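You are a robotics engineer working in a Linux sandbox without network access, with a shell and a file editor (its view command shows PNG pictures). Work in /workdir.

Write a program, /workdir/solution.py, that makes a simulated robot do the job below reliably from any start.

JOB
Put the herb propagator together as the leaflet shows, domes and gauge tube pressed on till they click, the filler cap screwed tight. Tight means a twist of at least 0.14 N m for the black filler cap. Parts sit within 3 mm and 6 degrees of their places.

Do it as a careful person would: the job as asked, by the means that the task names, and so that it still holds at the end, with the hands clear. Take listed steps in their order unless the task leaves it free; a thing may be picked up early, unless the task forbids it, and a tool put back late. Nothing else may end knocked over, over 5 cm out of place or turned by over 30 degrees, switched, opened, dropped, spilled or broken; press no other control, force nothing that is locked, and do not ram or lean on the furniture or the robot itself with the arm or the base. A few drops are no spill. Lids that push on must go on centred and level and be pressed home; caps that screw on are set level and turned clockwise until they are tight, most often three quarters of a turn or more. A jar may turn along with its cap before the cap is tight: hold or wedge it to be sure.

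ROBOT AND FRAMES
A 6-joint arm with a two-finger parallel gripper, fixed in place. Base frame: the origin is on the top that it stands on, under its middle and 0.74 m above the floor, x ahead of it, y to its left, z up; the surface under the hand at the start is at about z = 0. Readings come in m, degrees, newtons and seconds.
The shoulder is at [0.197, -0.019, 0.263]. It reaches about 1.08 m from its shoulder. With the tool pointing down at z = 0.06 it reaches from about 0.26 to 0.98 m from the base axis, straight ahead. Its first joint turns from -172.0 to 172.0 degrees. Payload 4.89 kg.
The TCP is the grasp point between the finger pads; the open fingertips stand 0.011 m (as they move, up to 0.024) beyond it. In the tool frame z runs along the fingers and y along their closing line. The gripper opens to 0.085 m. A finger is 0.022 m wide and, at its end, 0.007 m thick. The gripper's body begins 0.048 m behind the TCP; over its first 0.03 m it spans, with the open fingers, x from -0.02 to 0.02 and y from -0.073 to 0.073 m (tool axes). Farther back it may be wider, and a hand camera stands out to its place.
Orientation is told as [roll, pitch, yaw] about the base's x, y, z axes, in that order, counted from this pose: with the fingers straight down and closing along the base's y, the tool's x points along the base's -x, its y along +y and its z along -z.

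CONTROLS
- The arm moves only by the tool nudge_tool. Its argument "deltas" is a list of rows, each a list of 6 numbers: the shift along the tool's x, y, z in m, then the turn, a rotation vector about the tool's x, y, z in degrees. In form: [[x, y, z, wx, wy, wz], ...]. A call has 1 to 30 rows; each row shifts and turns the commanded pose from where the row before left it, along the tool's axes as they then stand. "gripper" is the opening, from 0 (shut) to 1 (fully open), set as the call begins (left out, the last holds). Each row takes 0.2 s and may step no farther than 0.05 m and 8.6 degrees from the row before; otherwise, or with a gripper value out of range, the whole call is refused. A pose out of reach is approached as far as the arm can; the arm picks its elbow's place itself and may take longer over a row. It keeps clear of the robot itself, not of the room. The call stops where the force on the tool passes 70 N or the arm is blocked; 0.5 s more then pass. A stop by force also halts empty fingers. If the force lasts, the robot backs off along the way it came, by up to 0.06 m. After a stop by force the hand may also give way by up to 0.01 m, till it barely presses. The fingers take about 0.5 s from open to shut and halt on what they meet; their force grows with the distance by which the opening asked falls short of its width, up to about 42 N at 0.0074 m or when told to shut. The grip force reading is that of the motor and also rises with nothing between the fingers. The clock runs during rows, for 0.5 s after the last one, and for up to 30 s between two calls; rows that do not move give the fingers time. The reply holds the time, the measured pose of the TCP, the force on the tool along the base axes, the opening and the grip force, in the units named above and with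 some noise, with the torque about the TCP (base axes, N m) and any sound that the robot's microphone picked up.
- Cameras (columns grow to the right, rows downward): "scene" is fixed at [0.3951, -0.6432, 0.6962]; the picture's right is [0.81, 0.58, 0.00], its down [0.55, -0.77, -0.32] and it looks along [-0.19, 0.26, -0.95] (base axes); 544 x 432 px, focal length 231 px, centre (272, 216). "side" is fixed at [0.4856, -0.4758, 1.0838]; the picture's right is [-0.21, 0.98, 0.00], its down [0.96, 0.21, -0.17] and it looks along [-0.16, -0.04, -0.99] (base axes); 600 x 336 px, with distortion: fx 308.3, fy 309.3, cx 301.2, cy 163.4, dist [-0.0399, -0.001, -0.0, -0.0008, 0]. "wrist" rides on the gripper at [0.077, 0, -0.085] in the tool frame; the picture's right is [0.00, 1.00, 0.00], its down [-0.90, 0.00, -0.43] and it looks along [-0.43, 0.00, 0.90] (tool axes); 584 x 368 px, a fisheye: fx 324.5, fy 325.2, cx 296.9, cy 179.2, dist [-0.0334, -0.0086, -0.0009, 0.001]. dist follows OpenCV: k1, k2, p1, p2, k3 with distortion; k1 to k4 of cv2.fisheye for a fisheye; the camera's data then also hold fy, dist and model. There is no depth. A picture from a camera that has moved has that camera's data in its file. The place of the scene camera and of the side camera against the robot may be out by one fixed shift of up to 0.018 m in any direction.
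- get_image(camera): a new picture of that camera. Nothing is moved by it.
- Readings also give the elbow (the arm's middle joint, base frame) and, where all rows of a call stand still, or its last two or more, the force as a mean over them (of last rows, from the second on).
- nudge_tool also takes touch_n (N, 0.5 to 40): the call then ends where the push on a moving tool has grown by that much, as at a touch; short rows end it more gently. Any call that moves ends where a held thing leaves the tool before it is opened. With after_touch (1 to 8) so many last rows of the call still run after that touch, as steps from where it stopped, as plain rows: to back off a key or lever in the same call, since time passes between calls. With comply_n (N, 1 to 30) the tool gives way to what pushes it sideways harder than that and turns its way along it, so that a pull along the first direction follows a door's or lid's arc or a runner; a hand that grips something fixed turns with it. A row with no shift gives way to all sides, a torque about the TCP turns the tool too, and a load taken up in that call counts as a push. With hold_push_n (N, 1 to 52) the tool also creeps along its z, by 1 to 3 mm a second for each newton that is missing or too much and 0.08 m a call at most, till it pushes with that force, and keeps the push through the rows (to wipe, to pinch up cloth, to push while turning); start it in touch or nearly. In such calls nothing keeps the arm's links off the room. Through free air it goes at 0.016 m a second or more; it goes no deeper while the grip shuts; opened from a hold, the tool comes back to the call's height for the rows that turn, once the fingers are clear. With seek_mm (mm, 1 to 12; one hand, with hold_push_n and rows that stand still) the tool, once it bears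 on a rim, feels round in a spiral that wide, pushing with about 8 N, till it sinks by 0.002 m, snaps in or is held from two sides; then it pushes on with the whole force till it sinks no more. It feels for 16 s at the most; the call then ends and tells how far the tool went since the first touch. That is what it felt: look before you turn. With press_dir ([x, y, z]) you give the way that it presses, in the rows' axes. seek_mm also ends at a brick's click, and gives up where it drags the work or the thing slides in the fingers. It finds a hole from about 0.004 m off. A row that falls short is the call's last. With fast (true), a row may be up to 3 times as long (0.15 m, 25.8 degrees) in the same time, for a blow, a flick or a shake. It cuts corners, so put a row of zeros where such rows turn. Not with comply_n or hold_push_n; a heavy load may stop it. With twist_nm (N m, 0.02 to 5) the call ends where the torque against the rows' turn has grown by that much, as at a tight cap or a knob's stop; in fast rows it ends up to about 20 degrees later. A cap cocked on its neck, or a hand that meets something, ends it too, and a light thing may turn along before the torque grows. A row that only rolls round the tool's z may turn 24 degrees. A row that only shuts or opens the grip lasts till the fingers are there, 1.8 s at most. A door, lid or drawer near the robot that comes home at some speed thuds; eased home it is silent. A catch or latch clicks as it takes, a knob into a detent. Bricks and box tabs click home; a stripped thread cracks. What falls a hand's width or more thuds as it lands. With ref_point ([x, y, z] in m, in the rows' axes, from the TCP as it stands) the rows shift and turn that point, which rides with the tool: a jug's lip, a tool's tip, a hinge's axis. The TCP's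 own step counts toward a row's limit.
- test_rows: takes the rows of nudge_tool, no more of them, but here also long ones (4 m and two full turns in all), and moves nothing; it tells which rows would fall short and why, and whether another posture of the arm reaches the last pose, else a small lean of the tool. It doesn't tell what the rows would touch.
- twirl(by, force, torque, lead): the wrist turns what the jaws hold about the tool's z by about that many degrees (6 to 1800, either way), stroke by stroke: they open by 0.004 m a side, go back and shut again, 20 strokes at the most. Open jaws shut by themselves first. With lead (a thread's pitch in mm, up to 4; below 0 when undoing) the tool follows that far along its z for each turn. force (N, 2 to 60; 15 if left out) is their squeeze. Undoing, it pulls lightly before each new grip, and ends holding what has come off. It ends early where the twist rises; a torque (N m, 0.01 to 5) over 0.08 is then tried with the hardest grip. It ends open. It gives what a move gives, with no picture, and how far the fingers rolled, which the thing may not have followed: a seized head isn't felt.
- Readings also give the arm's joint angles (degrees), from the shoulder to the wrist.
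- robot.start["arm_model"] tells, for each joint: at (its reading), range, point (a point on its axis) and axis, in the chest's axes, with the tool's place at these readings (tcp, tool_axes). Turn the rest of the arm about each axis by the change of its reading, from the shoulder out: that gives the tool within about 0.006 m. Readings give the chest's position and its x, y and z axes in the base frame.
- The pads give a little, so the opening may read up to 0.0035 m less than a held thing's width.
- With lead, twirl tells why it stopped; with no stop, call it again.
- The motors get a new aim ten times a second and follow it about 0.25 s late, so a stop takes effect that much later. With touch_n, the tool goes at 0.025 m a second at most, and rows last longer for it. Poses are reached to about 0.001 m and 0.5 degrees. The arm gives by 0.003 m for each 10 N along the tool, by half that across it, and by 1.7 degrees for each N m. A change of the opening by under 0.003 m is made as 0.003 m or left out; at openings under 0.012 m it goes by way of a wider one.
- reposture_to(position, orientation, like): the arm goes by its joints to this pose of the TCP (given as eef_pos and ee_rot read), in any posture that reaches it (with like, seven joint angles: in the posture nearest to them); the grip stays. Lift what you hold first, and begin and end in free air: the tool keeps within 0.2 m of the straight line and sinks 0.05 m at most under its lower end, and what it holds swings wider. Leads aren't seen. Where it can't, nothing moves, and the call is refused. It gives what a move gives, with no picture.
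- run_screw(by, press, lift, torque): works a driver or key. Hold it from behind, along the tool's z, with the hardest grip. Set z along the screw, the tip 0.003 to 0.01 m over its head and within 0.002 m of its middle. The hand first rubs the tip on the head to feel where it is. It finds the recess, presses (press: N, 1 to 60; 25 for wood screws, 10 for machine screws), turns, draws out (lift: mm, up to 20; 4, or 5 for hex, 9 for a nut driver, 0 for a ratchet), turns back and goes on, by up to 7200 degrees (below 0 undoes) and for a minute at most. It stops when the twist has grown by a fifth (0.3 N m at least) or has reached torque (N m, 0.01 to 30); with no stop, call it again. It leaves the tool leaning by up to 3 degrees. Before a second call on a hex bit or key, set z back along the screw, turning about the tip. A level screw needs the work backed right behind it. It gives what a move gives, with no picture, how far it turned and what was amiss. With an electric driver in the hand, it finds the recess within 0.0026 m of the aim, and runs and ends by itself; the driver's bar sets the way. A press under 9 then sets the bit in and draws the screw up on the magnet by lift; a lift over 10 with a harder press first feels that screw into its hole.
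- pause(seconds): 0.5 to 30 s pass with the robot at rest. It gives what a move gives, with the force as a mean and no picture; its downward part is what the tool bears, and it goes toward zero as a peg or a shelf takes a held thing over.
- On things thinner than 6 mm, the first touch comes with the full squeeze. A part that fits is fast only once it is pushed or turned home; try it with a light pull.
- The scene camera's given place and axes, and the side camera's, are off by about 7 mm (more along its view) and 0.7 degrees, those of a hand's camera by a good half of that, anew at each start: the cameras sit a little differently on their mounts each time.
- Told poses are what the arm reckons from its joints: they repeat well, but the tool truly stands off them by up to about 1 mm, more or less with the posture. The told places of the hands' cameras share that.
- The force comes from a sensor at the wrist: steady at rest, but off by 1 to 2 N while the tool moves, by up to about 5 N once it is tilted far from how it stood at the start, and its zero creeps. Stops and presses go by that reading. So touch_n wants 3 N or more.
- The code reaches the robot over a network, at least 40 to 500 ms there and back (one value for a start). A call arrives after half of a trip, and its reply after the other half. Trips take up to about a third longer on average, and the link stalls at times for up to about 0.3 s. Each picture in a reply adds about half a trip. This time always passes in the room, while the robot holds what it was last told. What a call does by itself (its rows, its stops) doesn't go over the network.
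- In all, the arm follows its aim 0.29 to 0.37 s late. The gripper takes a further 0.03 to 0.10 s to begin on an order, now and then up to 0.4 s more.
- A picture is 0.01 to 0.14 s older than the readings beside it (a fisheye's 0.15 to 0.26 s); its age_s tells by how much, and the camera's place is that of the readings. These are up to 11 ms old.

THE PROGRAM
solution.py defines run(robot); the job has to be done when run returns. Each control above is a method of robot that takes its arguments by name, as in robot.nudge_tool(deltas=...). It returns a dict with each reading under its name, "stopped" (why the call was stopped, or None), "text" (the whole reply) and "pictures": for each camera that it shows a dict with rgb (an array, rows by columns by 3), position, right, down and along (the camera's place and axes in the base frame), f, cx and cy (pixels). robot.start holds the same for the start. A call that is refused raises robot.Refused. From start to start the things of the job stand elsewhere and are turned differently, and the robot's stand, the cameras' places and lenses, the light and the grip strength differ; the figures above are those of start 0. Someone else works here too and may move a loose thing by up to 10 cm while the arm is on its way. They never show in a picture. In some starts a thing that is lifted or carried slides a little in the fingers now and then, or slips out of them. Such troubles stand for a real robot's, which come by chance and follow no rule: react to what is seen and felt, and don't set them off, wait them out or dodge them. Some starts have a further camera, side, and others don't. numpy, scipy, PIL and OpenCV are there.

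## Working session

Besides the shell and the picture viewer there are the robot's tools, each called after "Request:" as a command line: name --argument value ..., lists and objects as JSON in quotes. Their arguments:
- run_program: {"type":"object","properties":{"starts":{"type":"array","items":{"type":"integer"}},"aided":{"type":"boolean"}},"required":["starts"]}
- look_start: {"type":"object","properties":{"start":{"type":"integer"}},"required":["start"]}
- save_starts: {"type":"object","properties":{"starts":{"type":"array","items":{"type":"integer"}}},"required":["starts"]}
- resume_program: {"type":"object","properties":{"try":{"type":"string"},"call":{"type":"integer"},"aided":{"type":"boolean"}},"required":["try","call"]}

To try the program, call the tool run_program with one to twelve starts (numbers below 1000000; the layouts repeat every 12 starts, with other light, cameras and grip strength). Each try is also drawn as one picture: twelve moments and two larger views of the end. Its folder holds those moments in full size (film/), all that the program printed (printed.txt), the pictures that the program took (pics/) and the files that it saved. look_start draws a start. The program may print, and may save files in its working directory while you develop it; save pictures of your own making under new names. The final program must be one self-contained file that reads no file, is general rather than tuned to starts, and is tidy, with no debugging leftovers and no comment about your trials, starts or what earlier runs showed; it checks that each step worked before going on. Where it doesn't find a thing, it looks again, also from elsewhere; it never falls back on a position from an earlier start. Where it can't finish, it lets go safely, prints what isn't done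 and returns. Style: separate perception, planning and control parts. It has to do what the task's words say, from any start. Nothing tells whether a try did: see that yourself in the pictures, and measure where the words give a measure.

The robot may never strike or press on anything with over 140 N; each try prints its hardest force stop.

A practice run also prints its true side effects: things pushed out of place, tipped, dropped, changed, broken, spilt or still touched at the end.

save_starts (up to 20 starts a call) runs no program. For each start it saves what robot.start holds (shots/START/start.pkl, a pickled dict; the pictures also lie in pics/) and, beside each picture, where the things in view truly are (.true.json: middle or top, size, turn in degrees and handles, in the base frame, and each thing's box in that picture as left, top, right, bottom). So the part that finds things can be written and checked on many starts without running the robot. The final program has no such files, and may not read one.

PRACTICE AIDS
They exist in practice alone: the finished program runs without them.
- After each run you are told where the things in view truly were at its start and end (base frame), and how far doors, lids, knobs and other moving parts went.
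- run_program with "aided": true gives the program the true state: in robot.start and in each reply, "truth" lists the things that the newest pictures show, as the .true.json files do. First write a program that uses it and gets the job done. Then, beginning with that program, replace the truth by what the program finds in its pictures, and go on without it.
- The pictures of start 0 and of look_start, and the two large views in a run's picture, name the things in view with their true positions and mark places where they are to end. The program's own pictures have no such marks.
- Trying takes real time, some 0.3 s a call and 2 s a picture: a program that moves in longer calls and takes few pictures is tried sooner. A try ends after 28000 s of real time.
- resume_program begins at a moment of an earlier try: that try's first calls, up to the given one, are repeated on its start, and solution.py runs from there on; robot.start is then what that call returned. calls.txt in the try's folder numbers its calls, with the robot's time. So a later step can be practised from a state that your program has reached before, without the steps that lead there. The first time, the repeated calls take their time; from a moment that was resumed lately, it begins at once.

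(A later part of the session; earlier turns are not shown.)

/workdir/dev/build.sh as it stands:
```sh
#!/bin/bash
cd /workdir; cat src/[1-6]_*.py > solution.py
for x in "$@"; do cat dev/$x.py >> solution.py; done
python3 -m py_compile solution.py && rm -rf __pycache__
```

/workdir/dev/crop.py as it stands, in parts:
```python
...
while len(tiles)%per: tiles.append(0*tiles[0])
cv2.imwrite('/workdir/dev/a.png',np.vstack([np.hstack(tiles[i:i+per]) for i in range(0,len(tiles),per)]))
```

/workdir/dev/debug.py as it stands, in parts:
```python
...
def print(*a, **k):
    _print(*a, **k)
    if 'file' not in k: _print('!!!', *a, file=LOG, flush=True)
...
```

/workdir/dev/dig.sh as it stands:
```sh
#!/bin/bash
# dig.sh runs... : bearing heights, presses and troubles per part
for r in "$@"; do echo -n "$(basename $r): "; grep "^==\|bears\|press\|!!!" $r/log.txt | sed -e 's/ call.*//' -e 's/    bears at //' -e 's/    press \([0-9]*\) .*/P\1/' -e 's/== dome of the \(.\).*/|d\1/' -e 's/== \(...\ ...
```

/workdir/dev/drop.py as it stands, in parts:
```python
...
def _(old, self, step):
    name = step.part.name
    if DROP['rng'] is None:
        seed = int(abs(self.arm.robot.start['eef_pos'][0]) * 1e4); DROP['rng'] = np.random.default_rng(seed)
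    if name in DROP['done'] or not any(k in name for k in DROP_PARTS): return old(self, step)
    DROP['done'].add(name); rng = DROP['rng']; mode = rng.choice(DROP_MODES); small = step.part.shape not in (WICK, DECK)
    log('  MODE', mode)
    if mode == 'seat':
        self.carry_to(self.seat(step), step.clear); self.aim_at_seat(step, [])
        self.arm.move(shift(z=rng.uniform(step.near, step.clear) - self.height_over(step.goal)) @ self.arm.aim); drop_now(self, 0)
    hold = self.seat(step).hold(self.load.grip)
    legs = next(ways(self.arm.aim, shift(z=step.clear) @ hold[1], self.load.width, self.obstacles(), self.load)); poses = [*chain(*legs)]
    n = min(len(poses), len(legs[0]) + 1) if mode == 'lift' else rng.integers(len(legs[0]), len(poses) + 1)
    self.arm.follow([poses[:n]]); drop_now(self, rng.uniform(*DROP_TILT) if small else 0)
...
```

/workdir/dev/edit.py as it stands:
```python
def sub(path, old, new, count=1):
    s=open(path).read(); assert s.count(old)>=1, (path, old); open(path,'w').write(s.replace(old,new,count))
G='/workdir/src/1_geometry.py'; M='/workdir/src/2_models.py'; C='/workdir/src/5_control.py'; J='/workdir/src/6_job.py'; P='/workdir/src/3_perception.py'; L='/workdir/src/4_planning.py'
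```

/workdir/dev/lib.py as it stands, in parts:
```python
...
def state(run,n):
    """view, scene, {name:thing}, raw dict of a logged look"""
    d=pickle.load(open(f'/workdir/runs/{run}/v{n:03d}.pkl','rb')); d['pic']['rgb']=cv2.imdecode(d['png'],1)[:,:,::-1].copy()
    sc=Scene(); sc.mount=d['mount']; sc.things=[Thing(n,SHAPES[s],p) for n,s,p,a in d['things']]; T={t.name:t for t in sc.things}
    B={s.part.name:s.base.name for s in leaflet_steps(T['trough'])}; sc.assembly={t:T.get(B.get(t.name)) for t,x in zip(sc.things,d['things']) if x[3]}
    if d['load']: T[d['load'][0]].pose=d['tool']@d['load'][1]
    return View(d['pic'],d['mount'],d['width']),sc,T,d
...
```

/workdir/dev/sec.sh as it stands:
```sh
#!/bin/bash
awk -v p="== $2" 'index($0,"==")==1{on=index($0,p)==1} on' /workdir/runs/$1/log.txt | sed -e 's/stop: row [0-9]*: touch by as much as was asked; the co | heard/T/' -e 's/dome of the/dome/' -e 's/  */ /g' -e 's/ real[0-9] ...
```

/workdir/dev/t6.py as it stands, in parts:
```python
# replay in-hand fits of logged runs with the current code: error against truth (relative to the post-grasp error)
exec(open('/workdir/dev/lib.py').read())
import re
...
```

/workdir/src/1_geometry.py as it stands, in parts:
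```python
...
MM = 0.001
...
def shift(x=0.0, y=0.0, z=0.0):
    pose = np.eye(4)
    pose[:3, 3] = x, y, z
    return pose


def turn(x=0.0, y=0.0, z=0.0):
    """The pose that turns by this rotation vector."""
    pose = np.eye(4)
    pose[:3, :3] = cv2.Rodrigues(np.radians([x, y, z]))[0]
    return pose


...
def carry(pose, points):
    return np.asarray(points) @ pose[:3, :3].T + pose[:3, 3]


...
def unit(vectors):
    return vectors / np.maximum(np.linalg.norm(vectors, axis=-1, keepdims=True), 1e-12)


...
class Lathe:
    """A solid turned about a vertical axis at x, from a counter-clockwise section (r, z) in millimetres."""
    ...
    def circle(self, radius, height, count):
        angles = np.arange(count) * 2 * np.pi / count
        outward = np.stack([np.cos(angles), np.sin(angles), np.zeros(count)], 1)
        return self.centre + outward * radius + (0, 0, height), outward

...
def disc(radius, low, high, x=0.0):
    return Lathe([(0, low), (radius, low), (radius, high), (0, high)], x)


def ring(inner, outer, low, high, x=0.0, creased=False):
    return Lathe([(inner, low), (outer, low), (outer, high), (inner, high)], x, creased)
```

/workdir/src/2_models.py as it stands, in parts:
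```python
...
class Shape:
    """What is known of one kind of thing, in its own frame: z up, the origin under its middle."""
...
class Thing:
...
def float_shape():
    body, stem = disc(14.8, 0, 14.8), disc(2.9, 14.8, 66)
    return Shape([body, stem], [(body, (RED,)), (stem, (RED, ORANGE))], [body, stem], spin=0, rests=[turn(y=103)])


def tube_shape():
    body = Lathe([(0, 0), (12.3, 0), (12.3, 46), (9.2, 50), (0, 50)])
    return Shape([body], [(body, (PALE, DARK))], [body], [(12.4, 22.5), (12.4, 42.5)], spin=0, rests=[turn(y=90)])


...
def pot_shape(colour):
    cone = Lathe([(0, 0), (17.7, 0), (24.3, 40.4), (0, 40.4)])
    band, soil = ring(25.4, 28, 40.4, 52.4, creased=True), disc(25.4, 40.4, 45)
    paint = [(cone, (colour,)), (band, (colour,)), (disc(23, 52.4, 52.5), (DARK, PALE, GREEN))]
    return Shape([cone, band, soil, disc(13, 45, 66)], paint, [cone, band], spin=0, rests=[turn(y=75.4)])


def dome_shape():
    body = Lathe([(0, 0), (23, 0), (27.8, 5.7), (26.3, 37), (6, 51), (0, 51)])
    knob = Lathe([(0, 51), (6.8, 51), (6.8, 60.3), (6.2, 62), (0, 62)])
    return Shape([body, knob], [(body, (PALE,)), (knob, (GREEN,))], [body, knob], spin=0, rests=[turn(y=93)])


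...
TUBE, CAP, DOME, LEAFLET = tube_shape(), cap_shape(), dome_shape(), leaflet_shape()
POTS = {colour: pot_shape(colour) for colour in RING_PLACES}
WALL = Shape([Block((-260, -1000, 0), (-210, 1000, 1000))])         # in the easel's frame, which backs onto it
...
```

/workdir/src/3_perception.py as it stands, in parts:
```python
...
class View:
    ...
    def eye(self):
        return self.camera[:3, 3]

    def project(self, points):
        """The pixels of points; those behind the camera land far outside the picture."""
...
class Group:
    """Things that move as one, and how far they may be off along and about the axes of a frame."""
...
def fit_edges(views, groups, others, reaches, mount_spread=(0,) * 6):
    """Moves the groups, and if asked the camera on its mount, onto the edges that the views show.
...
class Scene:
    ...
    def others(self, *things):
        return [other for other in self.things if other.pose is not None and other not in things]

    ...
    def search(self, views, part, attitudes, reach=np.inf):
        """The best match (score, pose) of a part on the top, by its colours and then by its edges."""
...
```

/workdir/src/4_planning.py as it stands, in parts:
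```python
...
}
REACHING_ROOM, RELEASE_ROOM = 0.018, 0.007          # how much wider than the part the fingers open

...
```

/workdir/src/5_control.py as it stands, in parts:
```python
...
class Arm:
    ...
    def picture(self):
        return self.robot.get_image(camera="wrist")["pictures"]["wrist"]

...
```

```bash
cd /workdir; dev/dig.sh runs/028*
```

```text
028_start10: |wic 

028_start9: |wic 
```

```bash
cd /workdir && sed -i 's/REACHING_ROOM, RELEASE_ROOM = 0.018, 0.007 /REACHING_ROOM, RELEASE_ROOM = 0.018, 0.006 /' src/4_planning.py && sed -i 's/hold = self.seat(step).hold(self.load.grip)/hold = replace(self.seat(step), margin=0.0).hold(self.load.grip)/' dev/drop.py && dev/build.sh debug drop d1
```

```text
(no output)
```

Request:
run_program --starts '[9,10]' --aided true

```text
start 9: the program crashed; ended at 2315 s after 1507 calls; force stops 0; side effects: none; picture: runs/029_start9/film.png
truly, at the start (base frame, m): green herb trough middle [0.285, -0.52, 0.035], turned 90.0 degrees; felt wick bar middle [0.048, -0.813, 0.009], turned -167.0 degrees; red float middle [0.173, -0.3, 0.034], turned -130.0 degrees; cream pot deck middle [0.163, -0.594, 0.01], turned 91.0 degrees; orange basil pot middle [0.425, -0.513, 0.033], turned 91.0 degrees; yellow thyme pot middle [0.44, -0.632, 0.033], turned -140.0 degrees; blue mint pot middle [0.288, -0.762, 0.033], turned -110.0 degrees; clear dome middle [0.424, -0.278, 0.031], turned 111.0 degrees; clear dome middle [0.143, -0.386, 0.031], turned -14.0 degrees; clear dome middle [0.403, -0.382, 0.031], turned -104.0 degrees; clear gauge tube middle [0.257, -0.06, 0.013], turned 94.0 degrees; black filler cap middle [0.303, -0.227, 0.008], turned 175.0 degrees
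truly, at the end (base frame, m): green herb trough middle [0.285, -0.52, 0.035], turned 90.0 degrees; felt wick bar middle [0.286, -0.519, 0.015], turned -90.0 degrees; red float middle [0.218, -0.386, 0.015], turned -173.0 degrees; cream pot deck middle [0.286, -0.493, 0.056], turned 90.0 degrees; orange basil pot middle [0.286, -0.594, 0.058], turned -46.0 degrees; yellow thyme pot middle [0.286, -0.522, 0.058], turned 35.0 degrees; blue mint pot middle [0.338, -0.815, 0.032], turned 156.0 degrees; clear dome middle [0.286, -0.522, 0.103], turned -104.0 degrees; clear dome middle [0.141, -0.387, 0.031], turned -16.0 degrees; clear dome middle [0.286, -0.594, 0.103], turned -120.0 degrees; clear gauge tube middle [0.286, -0.386, 0.076], turned -137.0 degrees; black filler cap middle [0.179, -0.761, 0.008], turned 31.0 degrees; herb propagator leaflet middle [-0.064, -0.52, 0.133], turned 90.0 degrees
pot deck: dropped
gauge tube: dropped
filler cap: dropped
filler cap: it does not go into its seat
filler cap: it does not go into its seat
filler cap: it does not go into its seat
filler cap: it does not go into its seat
filler cap: it does not go into its seat
filler cap: it does not go into its seat
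orange pot: dropped
yellow pot: dropped
blue pot: dropped
blue pot: it is not to be seen
blue pot: it is not to be seen
blue pot: it is not to be seen
blue pot: it is not to be seen
blue pot: it is not to be seen
blue pot: it is not to be seen
dome of the orange pot: dropped
dome of the yellow pot: dropped
Traceback (most recent call last):
  File "solution.py", line 1831, in run
    Job(robot).run()
    ~~~~~~~~~~~~~~^^
  File "solution.py", line 1822, in run
    self.install(left[0])
    ~~~~~~~~~~~~^^^^^^^^^
  File "solution.py", line 1848, in <lambda>
    old = getattr(owner, name); setattr(owner, name, lambda *a, **k: f(old, *a, **k))
                                                                     ~^^^^^^^^^^^^^^
  File "solution.py", line 1947, in _
    try: old(self, step)
         ~~~^^^^^^^^^^^^
  File "solution.py", line 1848, in <lambda>
    old = getattr(owner, name); setattr(owner, name, lambda *a, **k: f(old, *a, **k))
                                                                     ~^^^^^^^^^^^^^^
  File "solution.py", line 1905, in _
    log('==', step.part.name, 'call', DBG['calls']); old(self, step)
                                                     ~~~^^^^^^^^^^^^
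  File "solution.py", line 1801, in install
    self.fit(step)
    ~~~~~~~~^^^^^^
  File "solution.py", line 1765, in fit
    self.fetch(step)
    ~~~~~~~~~~^^^^^^
  File "solution.py", line 1601, in fetch
    transfer = plan_transfer(start, self.seat(step))
                                    ~~~~~~~~~^^^^^^
  File "solution.py", line 1430, in seat
    return self.site(step.part, step.goal, leaving=True, is_seat=True)
                                ^^^^^^^^^
  File "solution.py", line 1278, in goal
    return self.base.pose @ shift(*np.array(self.seat) * MM)
           ~~~~~~~~~~~~~~~^~~~~~~~~~~~~~~~~~~~~~~~~~~~~~~~~~
ValueError: matmul: Input operand 0 does not have enough dimensions (has 0, gufunc core with signature (n?,k),(k,m?)->(n?,m?) requires 1)

start 10: the program ran to its end; ended at 1309 s after 718 calls; force stops 0; side effects: none; picture: runs/029_start10/film.png
truly, at the start (base frame, m): green herb trough middle [0.385, -0.563, 0.035], turned 20.0 degrees; felt wick bar middle [0.154, -0.771, 0.009], turned 86.0 degrees; red float middle [0.242, -0.28, 0.034], turned -169.0 degrees; cream pot deck middle [0.143, -0.46, 0.01], turned 89.0 degrees; orange basil pot middle [0.282, -0.732, 0.033], turned 152.0 degrees; yellow thyme pot middle [0.32, -0.873, 0.033], turned 3.0 degrees; blue mint pot middle [0.41, -0.753, 0.033], turned -2.0 degrees; clear dome middle [0.199, -0.123, 0.031], turned -135.0 degrees; clear dome middle [0.437, -0.398, 0.031], turned -164.0 degrees; clear dome middle [0.413, -0.083, 0.031], turned 77.0 degrees; clear gauge tube middle [0.362, -0.288, 0.013], turned 179.0 degrees; black filler cap middle [0.288, -0.374, 0.008], turned -149.0 degrees; herb propagator leaflet middle [-0.025, -0.465, 0.133],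 turned 89.0 degrees
truly, at the end (base frame, m): green herb trough middle [0.386, -0.563, 0.035], turned 20.0 degrees; felt wick bar middle [0.386, -0.562, 0.015], turned 20.0 degrees; red float middle [0.513, -0.516, 0.04], turned 69.0 degrees; cream pot deck middle [0.412, -0.553, 0.056], turned 20.0 degrees; orange basil pot middle [0.317, -0.588, 0.058], turned -179.0 degrees; yellow thyme pot middle [0.384, -0.563, 0.058], turned -29.0 degrees; blue mint pot middle [0.453, -0.539, 0.058], turned 77.0 degrees; clear dome middle [0.453, -0.539, 0.103], turned -116.0 degrees; clear dome middle [0.317, -0.588, 0.103], turned 167.0 degrees; clear dome middle [0.384, -0.563, 0.103], turned 48.0 degrees; clear gauge tube middle [0.512, -0.518, 0.076], turned -26.0 degrees; black filler cap middle [0.254, -0.61, 0.065], turned 56.0 degrees
wick bar: dropped
float: dropped
float: it does not go into its seat
pot deck: dropped
gauge tube: dropped
filler cap: dropped
orange pot: dropped
yellow pot: dropped
blue pot: dropped
dome of the orange pot: dropped
dome of the orange pot: it is no longer where it was
dome of the yellow pot: dropped
dome of the blue pot: dropped
The propagator is put together.
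```

```bash
cd /workdir; dev/dig.sh runs/029*
```

```text
029_start10: |wic <off5 z9 tilt 0 0.1 |flo <off43 z15 tilt 90 -0.2 4.3 4.1 4.3 4.2 4.1 4.2 4.2 4.2 P10 [it does not go into its seat] 3.1 0.6 |pot <off1 z10 tilt 0 -0.3 |gau <off121 z13 tilt 90 -0.1 10.4 2.0 |fil <off12 z18 tilt 90 1.7 |ora <off70 z25 tilt 76 1.5 0.4 |yel <off195 z26 tilt 76 0.4 |blu <off161 z26 tilt 76 1.9 |do <off16 z31 tilt 0 [it is no longer where it was] 1.4 |dy <off14 z31 tilt 0 1.6 |db <off228 z31 tilt 0 2.0 OK 

029_start9: |wic <off6 z12 tilt 2 [it has slid too far in the fin] -0.6 -0.5 |flo <off59 z15 tilt 90 [it cannot be gripped where it ] [it cannot be gripped where it ] [it cannot be gripped where it ] [it cannot be gripped where it ] [it cannot be gripped where it ] [it cannot be gripped where it ] FAILED |pot <off16 z10 tilt 0 -0.4 |gau <off148 z13 tilt 90 0.1 |fil <off1 z18 tilt 90 -0.0 9.5 9.6 9.7 9.9 9.6 9.8 9.8 9.6 P10 [it does not go into its seat] 1.0 9.1 9.2 9.1 9.1 9.1 9.0 9.2 9.0 P10 [it does not go into its seat] 8.8 8.6 8.6 8.6 8.7 8.5 8.5 8.6 P10 [it does not go into its seat] 0.2 8.6 8.7 8.5 8.8 8.6 8.6 8.6 8.6 P10 [it does not go into its seat] 9.1 9.2 9.2 9.1 9.0 9.1 9.2 9.3 P10 [it does not go into its seat] -0.2 8.3 8.4 8.3 8.0 8.4 8.3 8.3 8.2 P10 [it does not go into its seat] FAILED -0.1 |ora <off13 z26 tilt 76 0.5 |yel <off71 z26 tilt 76 -0.8 0.2 |blu <off99 z32 tilt 146 [it is not to be seen] [it is not to be seen] [it is not to be seen] [it is not to be seen] [it is not to be seen] [it is not to be seen] FAILED |do <off36 z31 tilt 0 1.6 |dy <off162 z27 tilt 92 1.3 |db 
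```

```bash
cd /workdir && dev/sec.sh 029_start9 filler | grep "look\|search\|grasp" | sed -n 5,26p | cut -c1-110; dev/sec.sh 029_start9 float | grep "look\|search\|grasp" | sed -n 7,12p | cut -c1-110;  dev/sec.sh 029_start9 "blue pot" | grep "look\|search\|grasp" | sed -n 7,16p | cut -c1-110
```

```text
 look 63 (303.9 -229.9 26.7 | h120.0 lean0.4) call 269 t423
 look 64 (303.6 -228.8 27.5 | h120.0 lean0.4) call 273 t428
 look 65 (303.8 -255.2 121.6 | h120.2 lean0.3) call 282 t442
 search filler cap 0.79 (313.9 -278.2 17.8 | h92.8 lean90.0) err[1.6 -0.2 -0.2] tilt90 0.2s
 search float 0.66 (215.5 -353.3 17.7 | h91.7 lean77.0) err[-1.6 0.5 -4.7] tilt90 0.1s
 grasp filler cap 11 (313.6 -270.2 36.3 | h-177.2 lean0.0) gap11.8
 look 66 (313.8 -270.3 70.1 | h-177.2 lean0.4) call 286 t451
 look 67 (314.1 -270.8 34.6 | h-177.2 lean0.4) call 288 t454
 look 68 (313.9 -270.7 36.7 | h-174.1 lean0.2) call 292 t459
 look 69 (419.4 -142.4 132.8 | h89.9 lean0.5) call 301 t478
 search filler cap 0.85 (413.8 -163.6 17.8 | h0.0 lean90.0) err[0.8 0.4 -0.2] tilt90 0.1s
 grasp filler cap 8 (443.0 -163.6 27.9 | h-180.0 lean45.0) gap4.2
 look 70 (468.0 -163.0 53.4 | h179.7 lean44.9) call 305 t486
 look 71 (442.4 -163.0 28.6 | h179.7 lean44.9) call 307 t489
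 look 72 (442.5 -163.1 28.5 | h179.2 lean44.9) call 310 t492
 look 73 (282.0 -649.7 135.1 | h104.9 lean45.2) call 314 t501
 look 74 (283.8 -649.3 105.3 | h105.1 lean47.3) call 320 t509
 look 75 (181.3 -742.5 124.9 | h90.5 lean0.6) call 376 t626
 search filler cap 0.76 (181.1 -760.0 0.0 | h-0.0 lean0.0) 0.2s
 grasp filler cap 0 (181.1 -760.0 28.2 | h90.0 lean0.0) gap5.0
 look 76 (181.5 -760.5 63.7 | h90.5 lean0.6) call 380 t632
 look 77 (181.1 -760.1 28.2 | h90.5 lean0.6) call 382 t634
 look 29 (203.2 -311.0 148.2 | h89.9 lean0.2) call 114 t189
 search float 0.74 (214.5 -354.3 17.7 | h96.3 lean77.0) err[0.0 -0.3 -4.7] tilt90 0.3s
 look 30 (217.5 -368.0 125.2 | h89.9 lean0.2) call 117 t191
 search float 0.70 (215.5 -355.0 17.7 | h94.5 lean77.0) err[-0.0 -1.0 -4.7] tilt90 0.3s
 look 31 (217.8 -368.6 125.0 | h89.9 lean0.2) call 121 t199
 search float 0.75 (214.7 -354.8 17.7 | h95.5 lean77.0) err[-0.2 -0.8 -4.7] tilt90 0.3s
 look 137 (291.6 -708.8 148.2 | h90.6 lean0.3) call 850 t1479
 search blue pot 0.41 (360.0 -801.8 17.1 | h-150.7 lean75.4) err[-5.8 -2.4 -6.6] tilt146 0.3s
 look 138 (263.1 -678.4 228.1 | h120.7 lean0.1) call 853 t1482
 search blue pot 0.39 (353.6 -798.9 17.1 | h-137.8 lean75.4) err[-8.0 -5.3 -6.6] tilt146 0.3s
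 look 139 (217.2 -685.6 288.1 | h150.6 lean0.2) call 856 t1485
 search blue pot 0.46 (321.6 -823.2 17.1 | h33.8 lean75.4) err[10.1 9.5 -6.6] tilt146 0.4s
 look 140 (273.1 -727.5 147.8 | h-179.4 lean0.0) call 859 t1488
 search blue pot 0.45 (318.6 -830.9 17.1 | h43.3 lean75.4) err[3.8 6.1 -6.6] tilt146 0.3s
 look 141 (284.1 -520.1 369.6 | h-124.7 lean0.2) call 862 t1492
 look 142 (284.0 -520.2 370.3 | h145.4 lean0.1) call 865 t1496
```

```bash
cd /workdir && cat > dev/raw.py <<'E'
# raw.py run:n:name[:zoom] ... -> raw crops round the TRUE place of a thing (gamma lifted) -> dev/a.png
import sys; exec(open('/workdir/dev/lib.py').read())
tiles=[]
for a in sys.argv[1:]:
    r,n,name,*z=a.split(':'); z=float(z[0]) if z else 3; v,sc,T,d=state(r,int(n))
    c=[t['centre'] for t in d['truth'] if name in t['name']] or [t.middle for t in sc.others() if name in t.name]; c=min(c,key=lambda p:np.linalg.norm(p-d['tool'][:3,3]))
    im=cv2.resize(v.picture['rgb'][:,:,::-1],None,fx=z,fy=z,interpolation=cv2.INTER_CUBIC); im=np.uint8(255*(im/255.)**0.6)
    c=(v.project(np.array(c))*z).astype(int); x=np.clip(c[0]-170,0,im.shape[1]-340); y=np.clip(c[1]-140,0,im.shape[0]-280)
    t=im[y:y+280,x:x+340].copy(); cv2.putText(t,a,(3,14),0,.45,(0,0,255),1); tiles.append(t)
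per=min(4,len(tiles))
while len(tiles)%per: tiles.append(0*tiles[0])
cv2.imwrite('/workdir/dev/a.png',np.vstack([np.hstack(tiles[i:i+per]) for i in range(0,len(tiles),per)]))
E
python3 dev/raw.py 029_start9:61:cap 029_start9:75:cap 029_start9:65:cap 029_start9:69:cap 029_start9:70:cap:2 029_start9:76:cap:2 029_start9:30:float:1.5 029_start9:140:blue:2
```

```text
(no output)
```

View /workdir/dev/a.png

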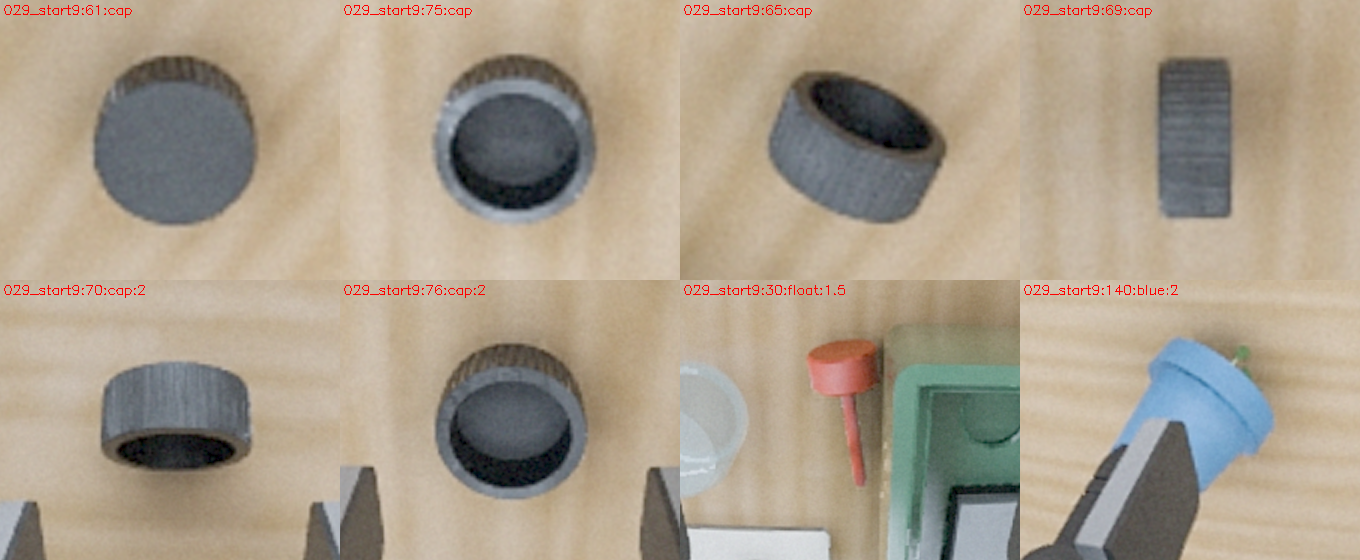

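```bash
cd /workdir && PYTHONPATH=dev python3 - <<'E'
from edit import *
sub(M,'rests=[turn(y=103)]','rests=[turn(y=90)]')
sub(M,'''    return Shape([cone, band, soil, disc(13, 45, 66)], paint, [cone, band], spin=0, rests=[turn(y=75.4)])''',
'''    herbs = Lathe([(0, 45), (13, 45), (13, 62), (7, 66), (0, 66)])
    return Shape([cone, band, soil, herbs], paint, [cone, band], spin=0, rests=[turn(y=75.4), turn(y=146)])''')
sub(M,'''[body, knob], spin=0, rests=[turn(y=93)])''','''[body, knob], spin=0,
                 rests=[turn(y=92), turn(y=128.4)])''')
sub(M,'''POTS = {colour''','''CAP_MOUTH = Shape([ring(14.3, 17.8, 0, 14)], edges=[Lathe([(14.3, 0), (14.4, 0), (14.4, 0.1), (14.3, 0.1)])])
CAP_OVER = shift(z=0.016) @ turn(y=180)                             # turns the cap over in its place
POTS = {colour''')
E
dev/build.sh; cat > /tmp/a.py <<'E'
exec(open('/workdir/dev/lib.py').read())
for run,n in [('029_start9',k) for k in (61,62,63,65,66,69,70,71,75,76,77)]+[('029_start10',k) for k in range(55,70)]:
    v,sc,T,d=state(run,n); cap=T['filler cap']
    if d['load'] or cap.pose is None: continue
    sc.assembly.pop(cap,None)
    s,p=sc.search([v],cap,[np.eye(4)]+CAP.rests,0.3)
    if p is None or s<.5: continue
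    cap.pose=p; facing=unit(v.eye-cap.middle)@p[:3,2]; shown=p if facing<0 else p@CAP_OVER
    out=[]
    for r in (13.8,14.3,14.8):
        th=Thing('',Shape([ring(r-1,17.8,1,14)],edges=[ring(r,r+.1,0,.1)]),shown)
        out.append('%.2f'%fit_edges([v],[Group([th],shown,(0.0003,)*3+(0,0,0))],[],(3,)))
    # brightness inside against the rim
    pts=lambda r:v.project(carry(shown,ring(1,2,0,1).circle(r*MM,0,24)[0]))
    L=lambda r:cv2.remap(v.tones,np.float32(pts(r))[None],None,cv2.INTER_LINEAR)[0,:,0]
    print(run,n,'%.2f facing %.2f'%(s,facing),out,'L in/rim %.1f %.1f'%(np.median(L(12.5)),np.median(L(16))),[t['tilt'] for t in d['truth'] if 'cap' in t['name']])
E
python3 /tmp/a.py
```

```text
029_start9 61 0.89 facing 0.90 ['0.04', '0.00', '0.04'] L in/rim 25.4 25.2 [0]
029_start9 62 0.90 facing 0.88 ['0.01', '0.00', '0.05'] L in/rim 22.3 22.8 [0]
029_start9 63 0.86 facing 0.81 ['0.09', '0.02', '0.03'] L in/rim 20.5 20.4 [0]
029_start9 65 0.79 facing 0.40 ['0.29', '0.28', '0.41'] L in/rim 3.1 16.2 [90]
029_start9 66 0.74 facing -0.05 ['0.00', '0.00', '0.00'] L in/rim 37.0 37.1 [90]
029_start9 69 0.85 facing 0.00 ['0.79', '0.76', '0.79'] L in/rim 26.4 28.8 [90]
029_start9 70 0.83 facing -0.34 ['0.52', '0.81', '0.85'] L in/rim 1.8 18.3 [90]
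029_start9 71 0.70 facing 0.22 ['0.94', '0.94', '0.95'] L in/rim 4.4 29.7 [90]
029_start9 75 0.76 facing 0.91 ['0.75', '0.92', '0.92'] L in/rim 4.2 40.4 []
029_start9 76 0.85 facing 0.89 ['0.48', '0.93', '0.93'] L in/rim 2.1 29.4 []
029_start9 77 0.77 facing 0.82 ['0.44', '0.96', '0.81'] L in/rim 1.7 24.8 []
029_start10 55 0.91 facing 0.73 ['0.00', '0.00', '0.00'] L in/rim 40.1 40.0 [0]
029_start10 57 0.89 facing 0.81 ['0.00', '0.00', '0.00'] L in/rim 33.4 33.3 [0]
029_start10 58 0.88 facing 0.75 ['0.00', '0.00', '0.00'] L in/rim 29.0 28.8 [0]
029_start10 59 0.91 facing 0.85 ['0.00', '0.00', '0.00'] L in/rim 36.3 35.4 [0]
029_start10 60 0.92 facing 0.77 ['0.00', '0.00', '0.00'] L in/rim 33.3 32.9 [0]
029_start10 62 0.88 facing 0.90 ['0.00', '0.00', '0.00'] L in/rim 25.8 25.8 [0]
029_start10 63 0.86 facing 0.76 ['0.00', '0.00', '0.00'] L in/rim 42.6 42.1 [0]
029_start10 64 0.92 facing 0.75 ['0.00', '0.00', '0.00'] L in/rim 40.5 39.9 [0]
029_start10 69 0.88 facing 0.91 ['0.00', '0.00', '0.00'] L in/rim 31.7 31.1 [0]
```

```bash
cd /workdir && wc -l src/*.py dev/*.py && cat dev/build.sh && cat src/1_*.py
```

```text
   174 src/1_geometry.py
   189 src/2_models.py
   519 src/3_perception.py
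   415 src/4_planning.py
    98 src/5_control.py
   440 src/6_job.py
    29 dev/b1.py
    82 dev/base.py
    12 dev/bench.py
    20 dev/cam.py
    33 dev/cls.py
    42 dev/col.py
    10 dev/crop.py
     1 dev/d1.py
     1 dev/d2.py
    79 dev/debug.py
    40 dev/drop.py
     3 dev/edit.py
    16 dev/exp.py
    12 dev/f1.py
    29 dev/f2.py
    20 dev/f3.py
    15 dev/fake.py
    22 dev/feas.py
    91 dev/fit.py
    12 dev/hist.py
  1751 dev/last_debug.py
    11 dev/leaf.py
    44 dev/lib.py
    58 dev/mech.py
     8 dev/mk.py
    16 dev/mkresume.py
    13 dev/mont.py
    14 dev/mt.py
    11 dev/ov.py
     4 dev/pk.py
    11 dev/plan_view.py
    16 dev/pole.py
    16 dev/probe.py
    19 dev/r.py
    12 dev/raw.py
    54 dev/shapefit.py
    12 dev/state.py
    20 dev/surv.py
    12 dev/t.py
    15 dev/t2.py
    12 dev/t3.py
     7 dev/t4.py
     7 dev/t5.py
    24 dev/t6.py
    11 dev/tab.py
    18 dev/tri.py
     5 dev/var1.py
    26 dev/why.py
  4631 total
#!/bin/bash
cd /workdir; cat src/[1-6]_*.py > solution.py
for x in "$@"; do cat dev/$x.py >> solution.py; done
python3 -m py_compile solution.py && rm -rf __pycache__
"""Assembles the herb propagator in the order of its leaflet.

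The wick bar and the float go into the trough, the deck goes over them, then follow the gauge tube, the
filler cap, the three pots and their domes. Every part is found with the hand camera, measured again in
the fingers, set in by touch and checked in a picture before the next one is fetched.

Lengths are in metres and angles in degrees; a pose is a 4 x 4 matrix in the base frame.
"""
from contextlib import suppress
from dataclasses import dataclass, field, replace
from functools import cached_property, lru_cache
from itertools import chain, islice, product

import cv2
import numpy as np
from scipy.spatial.transform import Rotation

MM = 0.001


class Trouble(Exception):
    """A step did not go as planned."""


# ======================================================================================================
# Geometry
# ======================================================================================================

def shift(x=0.0, y=0.0, z=0.0):
    pose = np.eye(4)
    pose[:3, 3] = x, y, z
    return pose


def turn(x=0.0, y=0.0, z=0.0):
    """The pose that turns by this rotation vector."""
    pose = np.eye(4)
    pose[:3, :3] = cv2.Rodrigues(np.radians([x, y, z]))[0]
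    return pose


def inverse(pose):
    return np.linalg.inv(pose)


def carry(pose, points):
    return np.asarray(points) @ pose[:3, :3].T + pose[:3, 3]


def difference(start, end):
    """The shift and the rotation vector from one pose to another, in the axes of the first."""
    step = inverse(start) @ end
    return np.r_[step[:3, 3], Rotation.from_matrix(step[:3, :3]).as_rotvec(degrees=True)]


def displacement(step):
    return shift(*step[:3]) @ turn(*step[3:])


def separation(start, end):
    """The distance and the angle between two poses."""
    step = difference(start, end)
    return np.linalg.norm(step[:3]), np.linalg.norm(step[3:])


def heading(vector):
    return np.degrees(np.arctan2(vector[1], vector[0]))


def lean(pose):
    """The angle between a pose's z axis and the vertical."""
    return np.degrees(np.arccos(np.clip(pose[2, 2], -1, 1)))


def unit(vectors):
    return vectors / np.maximum(np.linalg.norm(vectors, axis=-1, keepdims=True), 1e-12)


def segment(start, end, spacing):
    """Evenly spread points along a line, and its direction at each."""
    start, end = np.asarray(start, float), np.asarray(end, float)
    count = max(1, int(np.linalg.norm(end - start) / spacing))
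    share = (np.arange(count)[:, None] + 0.5) / count
    return start + share * (end - start), np.tile(unit(end - start), (count, 1))


class Block:
    """A box between two corners, given in millimetres."""

    def __init__(self, low, high, frame=np.eye(4)):
        self.half = (np.array(high) - low) * MM / 2
        self.frame = frame @ shift(*(np.array(high) + low) * MM / 2)
        self.corners = carry(self.frame, np.array(list(product((-1, 1), repeat=3))) * self.half)
        ticks = [np.linspace(-h, h, 2 + int(h / 0.012)) for h in self.half]
        self.surface = carry(self.frame, np.array(list(product(*ticks))))

    def distance(self, points):
        excess = np.abs((points - self.frame[:3, 3]) @ self.frame[:3, :3]) - self.half
        return np.linalg.norm(np.maximum(excess, 0), axis=-1) + np.minimum(excess.max(-1), 0)

    def outline(self, eye):
        """The edges of the top face, and those against the background unless the top faces the eye."""
        widest = np.clip(self.distance(eye) / 30, 0.0035, 0.007)
        eye = carry(inverse(self.frame), eye)
        for along, first, second in ((0, 1, 2), (1, 0, 2), (2, 0, 1)):
            for one, two in product((-1, 1), repeat=2):
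                seen = one * eye[first] > self.half[first], two * eye[second] > self.half[second]
                if eye[2] > self.half[2]:
                    wanted = second == 2 and two == 1
                else:
                    wanted = seen[0] != seen[1]
                if wanted:
                    middle, reach = np.zeros(3), np.zeros(3)
                    middle[[first, second]] = one * self.half[first], two * self.half[second]
                    reach[along] = 0.85 * self.half[along]
                    spacing = min(widest, reach[along] / 5)
                    yield segment(*carry(self.frame, [middle - reach, middle + reach]), spacing)


class Lathe:
    """A solid turned about a vertical axis at x, from a counter-clockwise section (r, z) in millimetres."""

    def __init__(self, section, x=0.0, creased=False):
        self.section, self.creased = np.array(section) * MM, creased
        self.centre = np.array([x * MM, 0, 0])
        self.sides = np.roll(self.section, -1, 0) - self.section
        self.normals = unit(self.sides[:, ::-1] * (1, -1))
        self.corners = np.concatenate([self.circle(r, z, 16)[0] for r, z in self.section if r])
        self.surface = np.concatenate([self.circle(r, z, 8)[0] for r, z in self.section if r])

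    def circle(self, radius, height, count):
        angles = np.arange(count) * 2 * np.pi / count
        outward = np.stack([np.cos(angles), np.sin(angles), np.zeros(count)], 1)
        return self.centre + outward * radius + (0, 0, height), outward

    def distance(self, points):
        flat = np.stack([np.hypot(points[..., 0] - self.centre[0], points[..., 1]), points[..., 2]], -1)
        offset = flat[..., None, :] - self.section
        share = np.clip((offset * self.sides).sum(-1) / (self.sides ** 2).sum(-1), 0, 1)
        gaps = np.linalg.norm(offset - share[..., None] * self.sides, axis=-1)
        on_axis = (self.section[:, 0] == 0) & (self.sides[:, 0] == 0)
        spans = (offset[..., 1] >= 0) != (offset[..., 1] >= self.sides[:, 1])
        crossed = spans & ((offset * self.normals).sum(-1) * self.normals[:, 0] < 0)
        return gaps[..., ~on_axis].min(-1) * np.where(crossed.sum(-1) % 2, -1, 1)

    def outline(self, eye):
        """The arcs and lines along which the surface turns away from the eye, and its creases if they show."""
        spacing = np.clip(np.linalg.norm(eye - self.centre) / 60, 0.0018, 0.0036)
        for index, (radius, height) in enumerate(self.section):
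            if radius:
                points, outward = self.circle(radius, height, int(np.clip(2 * np.pi * radius / spacing, 16, 60)))
                sight = unit(eye - points)
                flat = np.stack([(sight * outward).sum(1), sight[:, 2]], 1)
                before, after = flat @ self.normals[index - 1], flat @ self.normals[index]
                wanted = (before * after < 0) & (np.minimum(abs(before), abs(after)) > 0.03)
                wanted |= self.creased & (np.minimum(before, after) > 0.1)
                yield points[wanted], np.cross((0, 0, 1), outward[wanted])
            (across, up), (out, rise) = self.normals[index], self.sides[index]
            sight = eye - self.centre
            if radius and across > 0.1 and abs(rise) > 4 * MM:
                cosine = (radius - up / across * (sight[2] - height)) / np.hypot(*sight[:2])
                for sign in (-1, 1) if abs(cosine) < 0.92 else ():
                    angle = np.arctan2(sight[1], sight[0]) + sign * np.arccos(cosine)
                    way = np.array([np.cos(angle), np.sin(angle), 0])
                    foot = self.centre + radius * way + (0, 0, height)
                    yield segment(foot, foot + out * way + (0, 0, rise), spacing)


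def disc(radius, low, high, x=0.0):
    return Lathe([(0, low), (radius, low), (radius, high), (0, high)], x)


def ring(inner, outer, low, high, x=0.0, creased=False):
    return Lathe([(inner, low), (outer, low), (outer, high), (inner, high)], x, creased)
```

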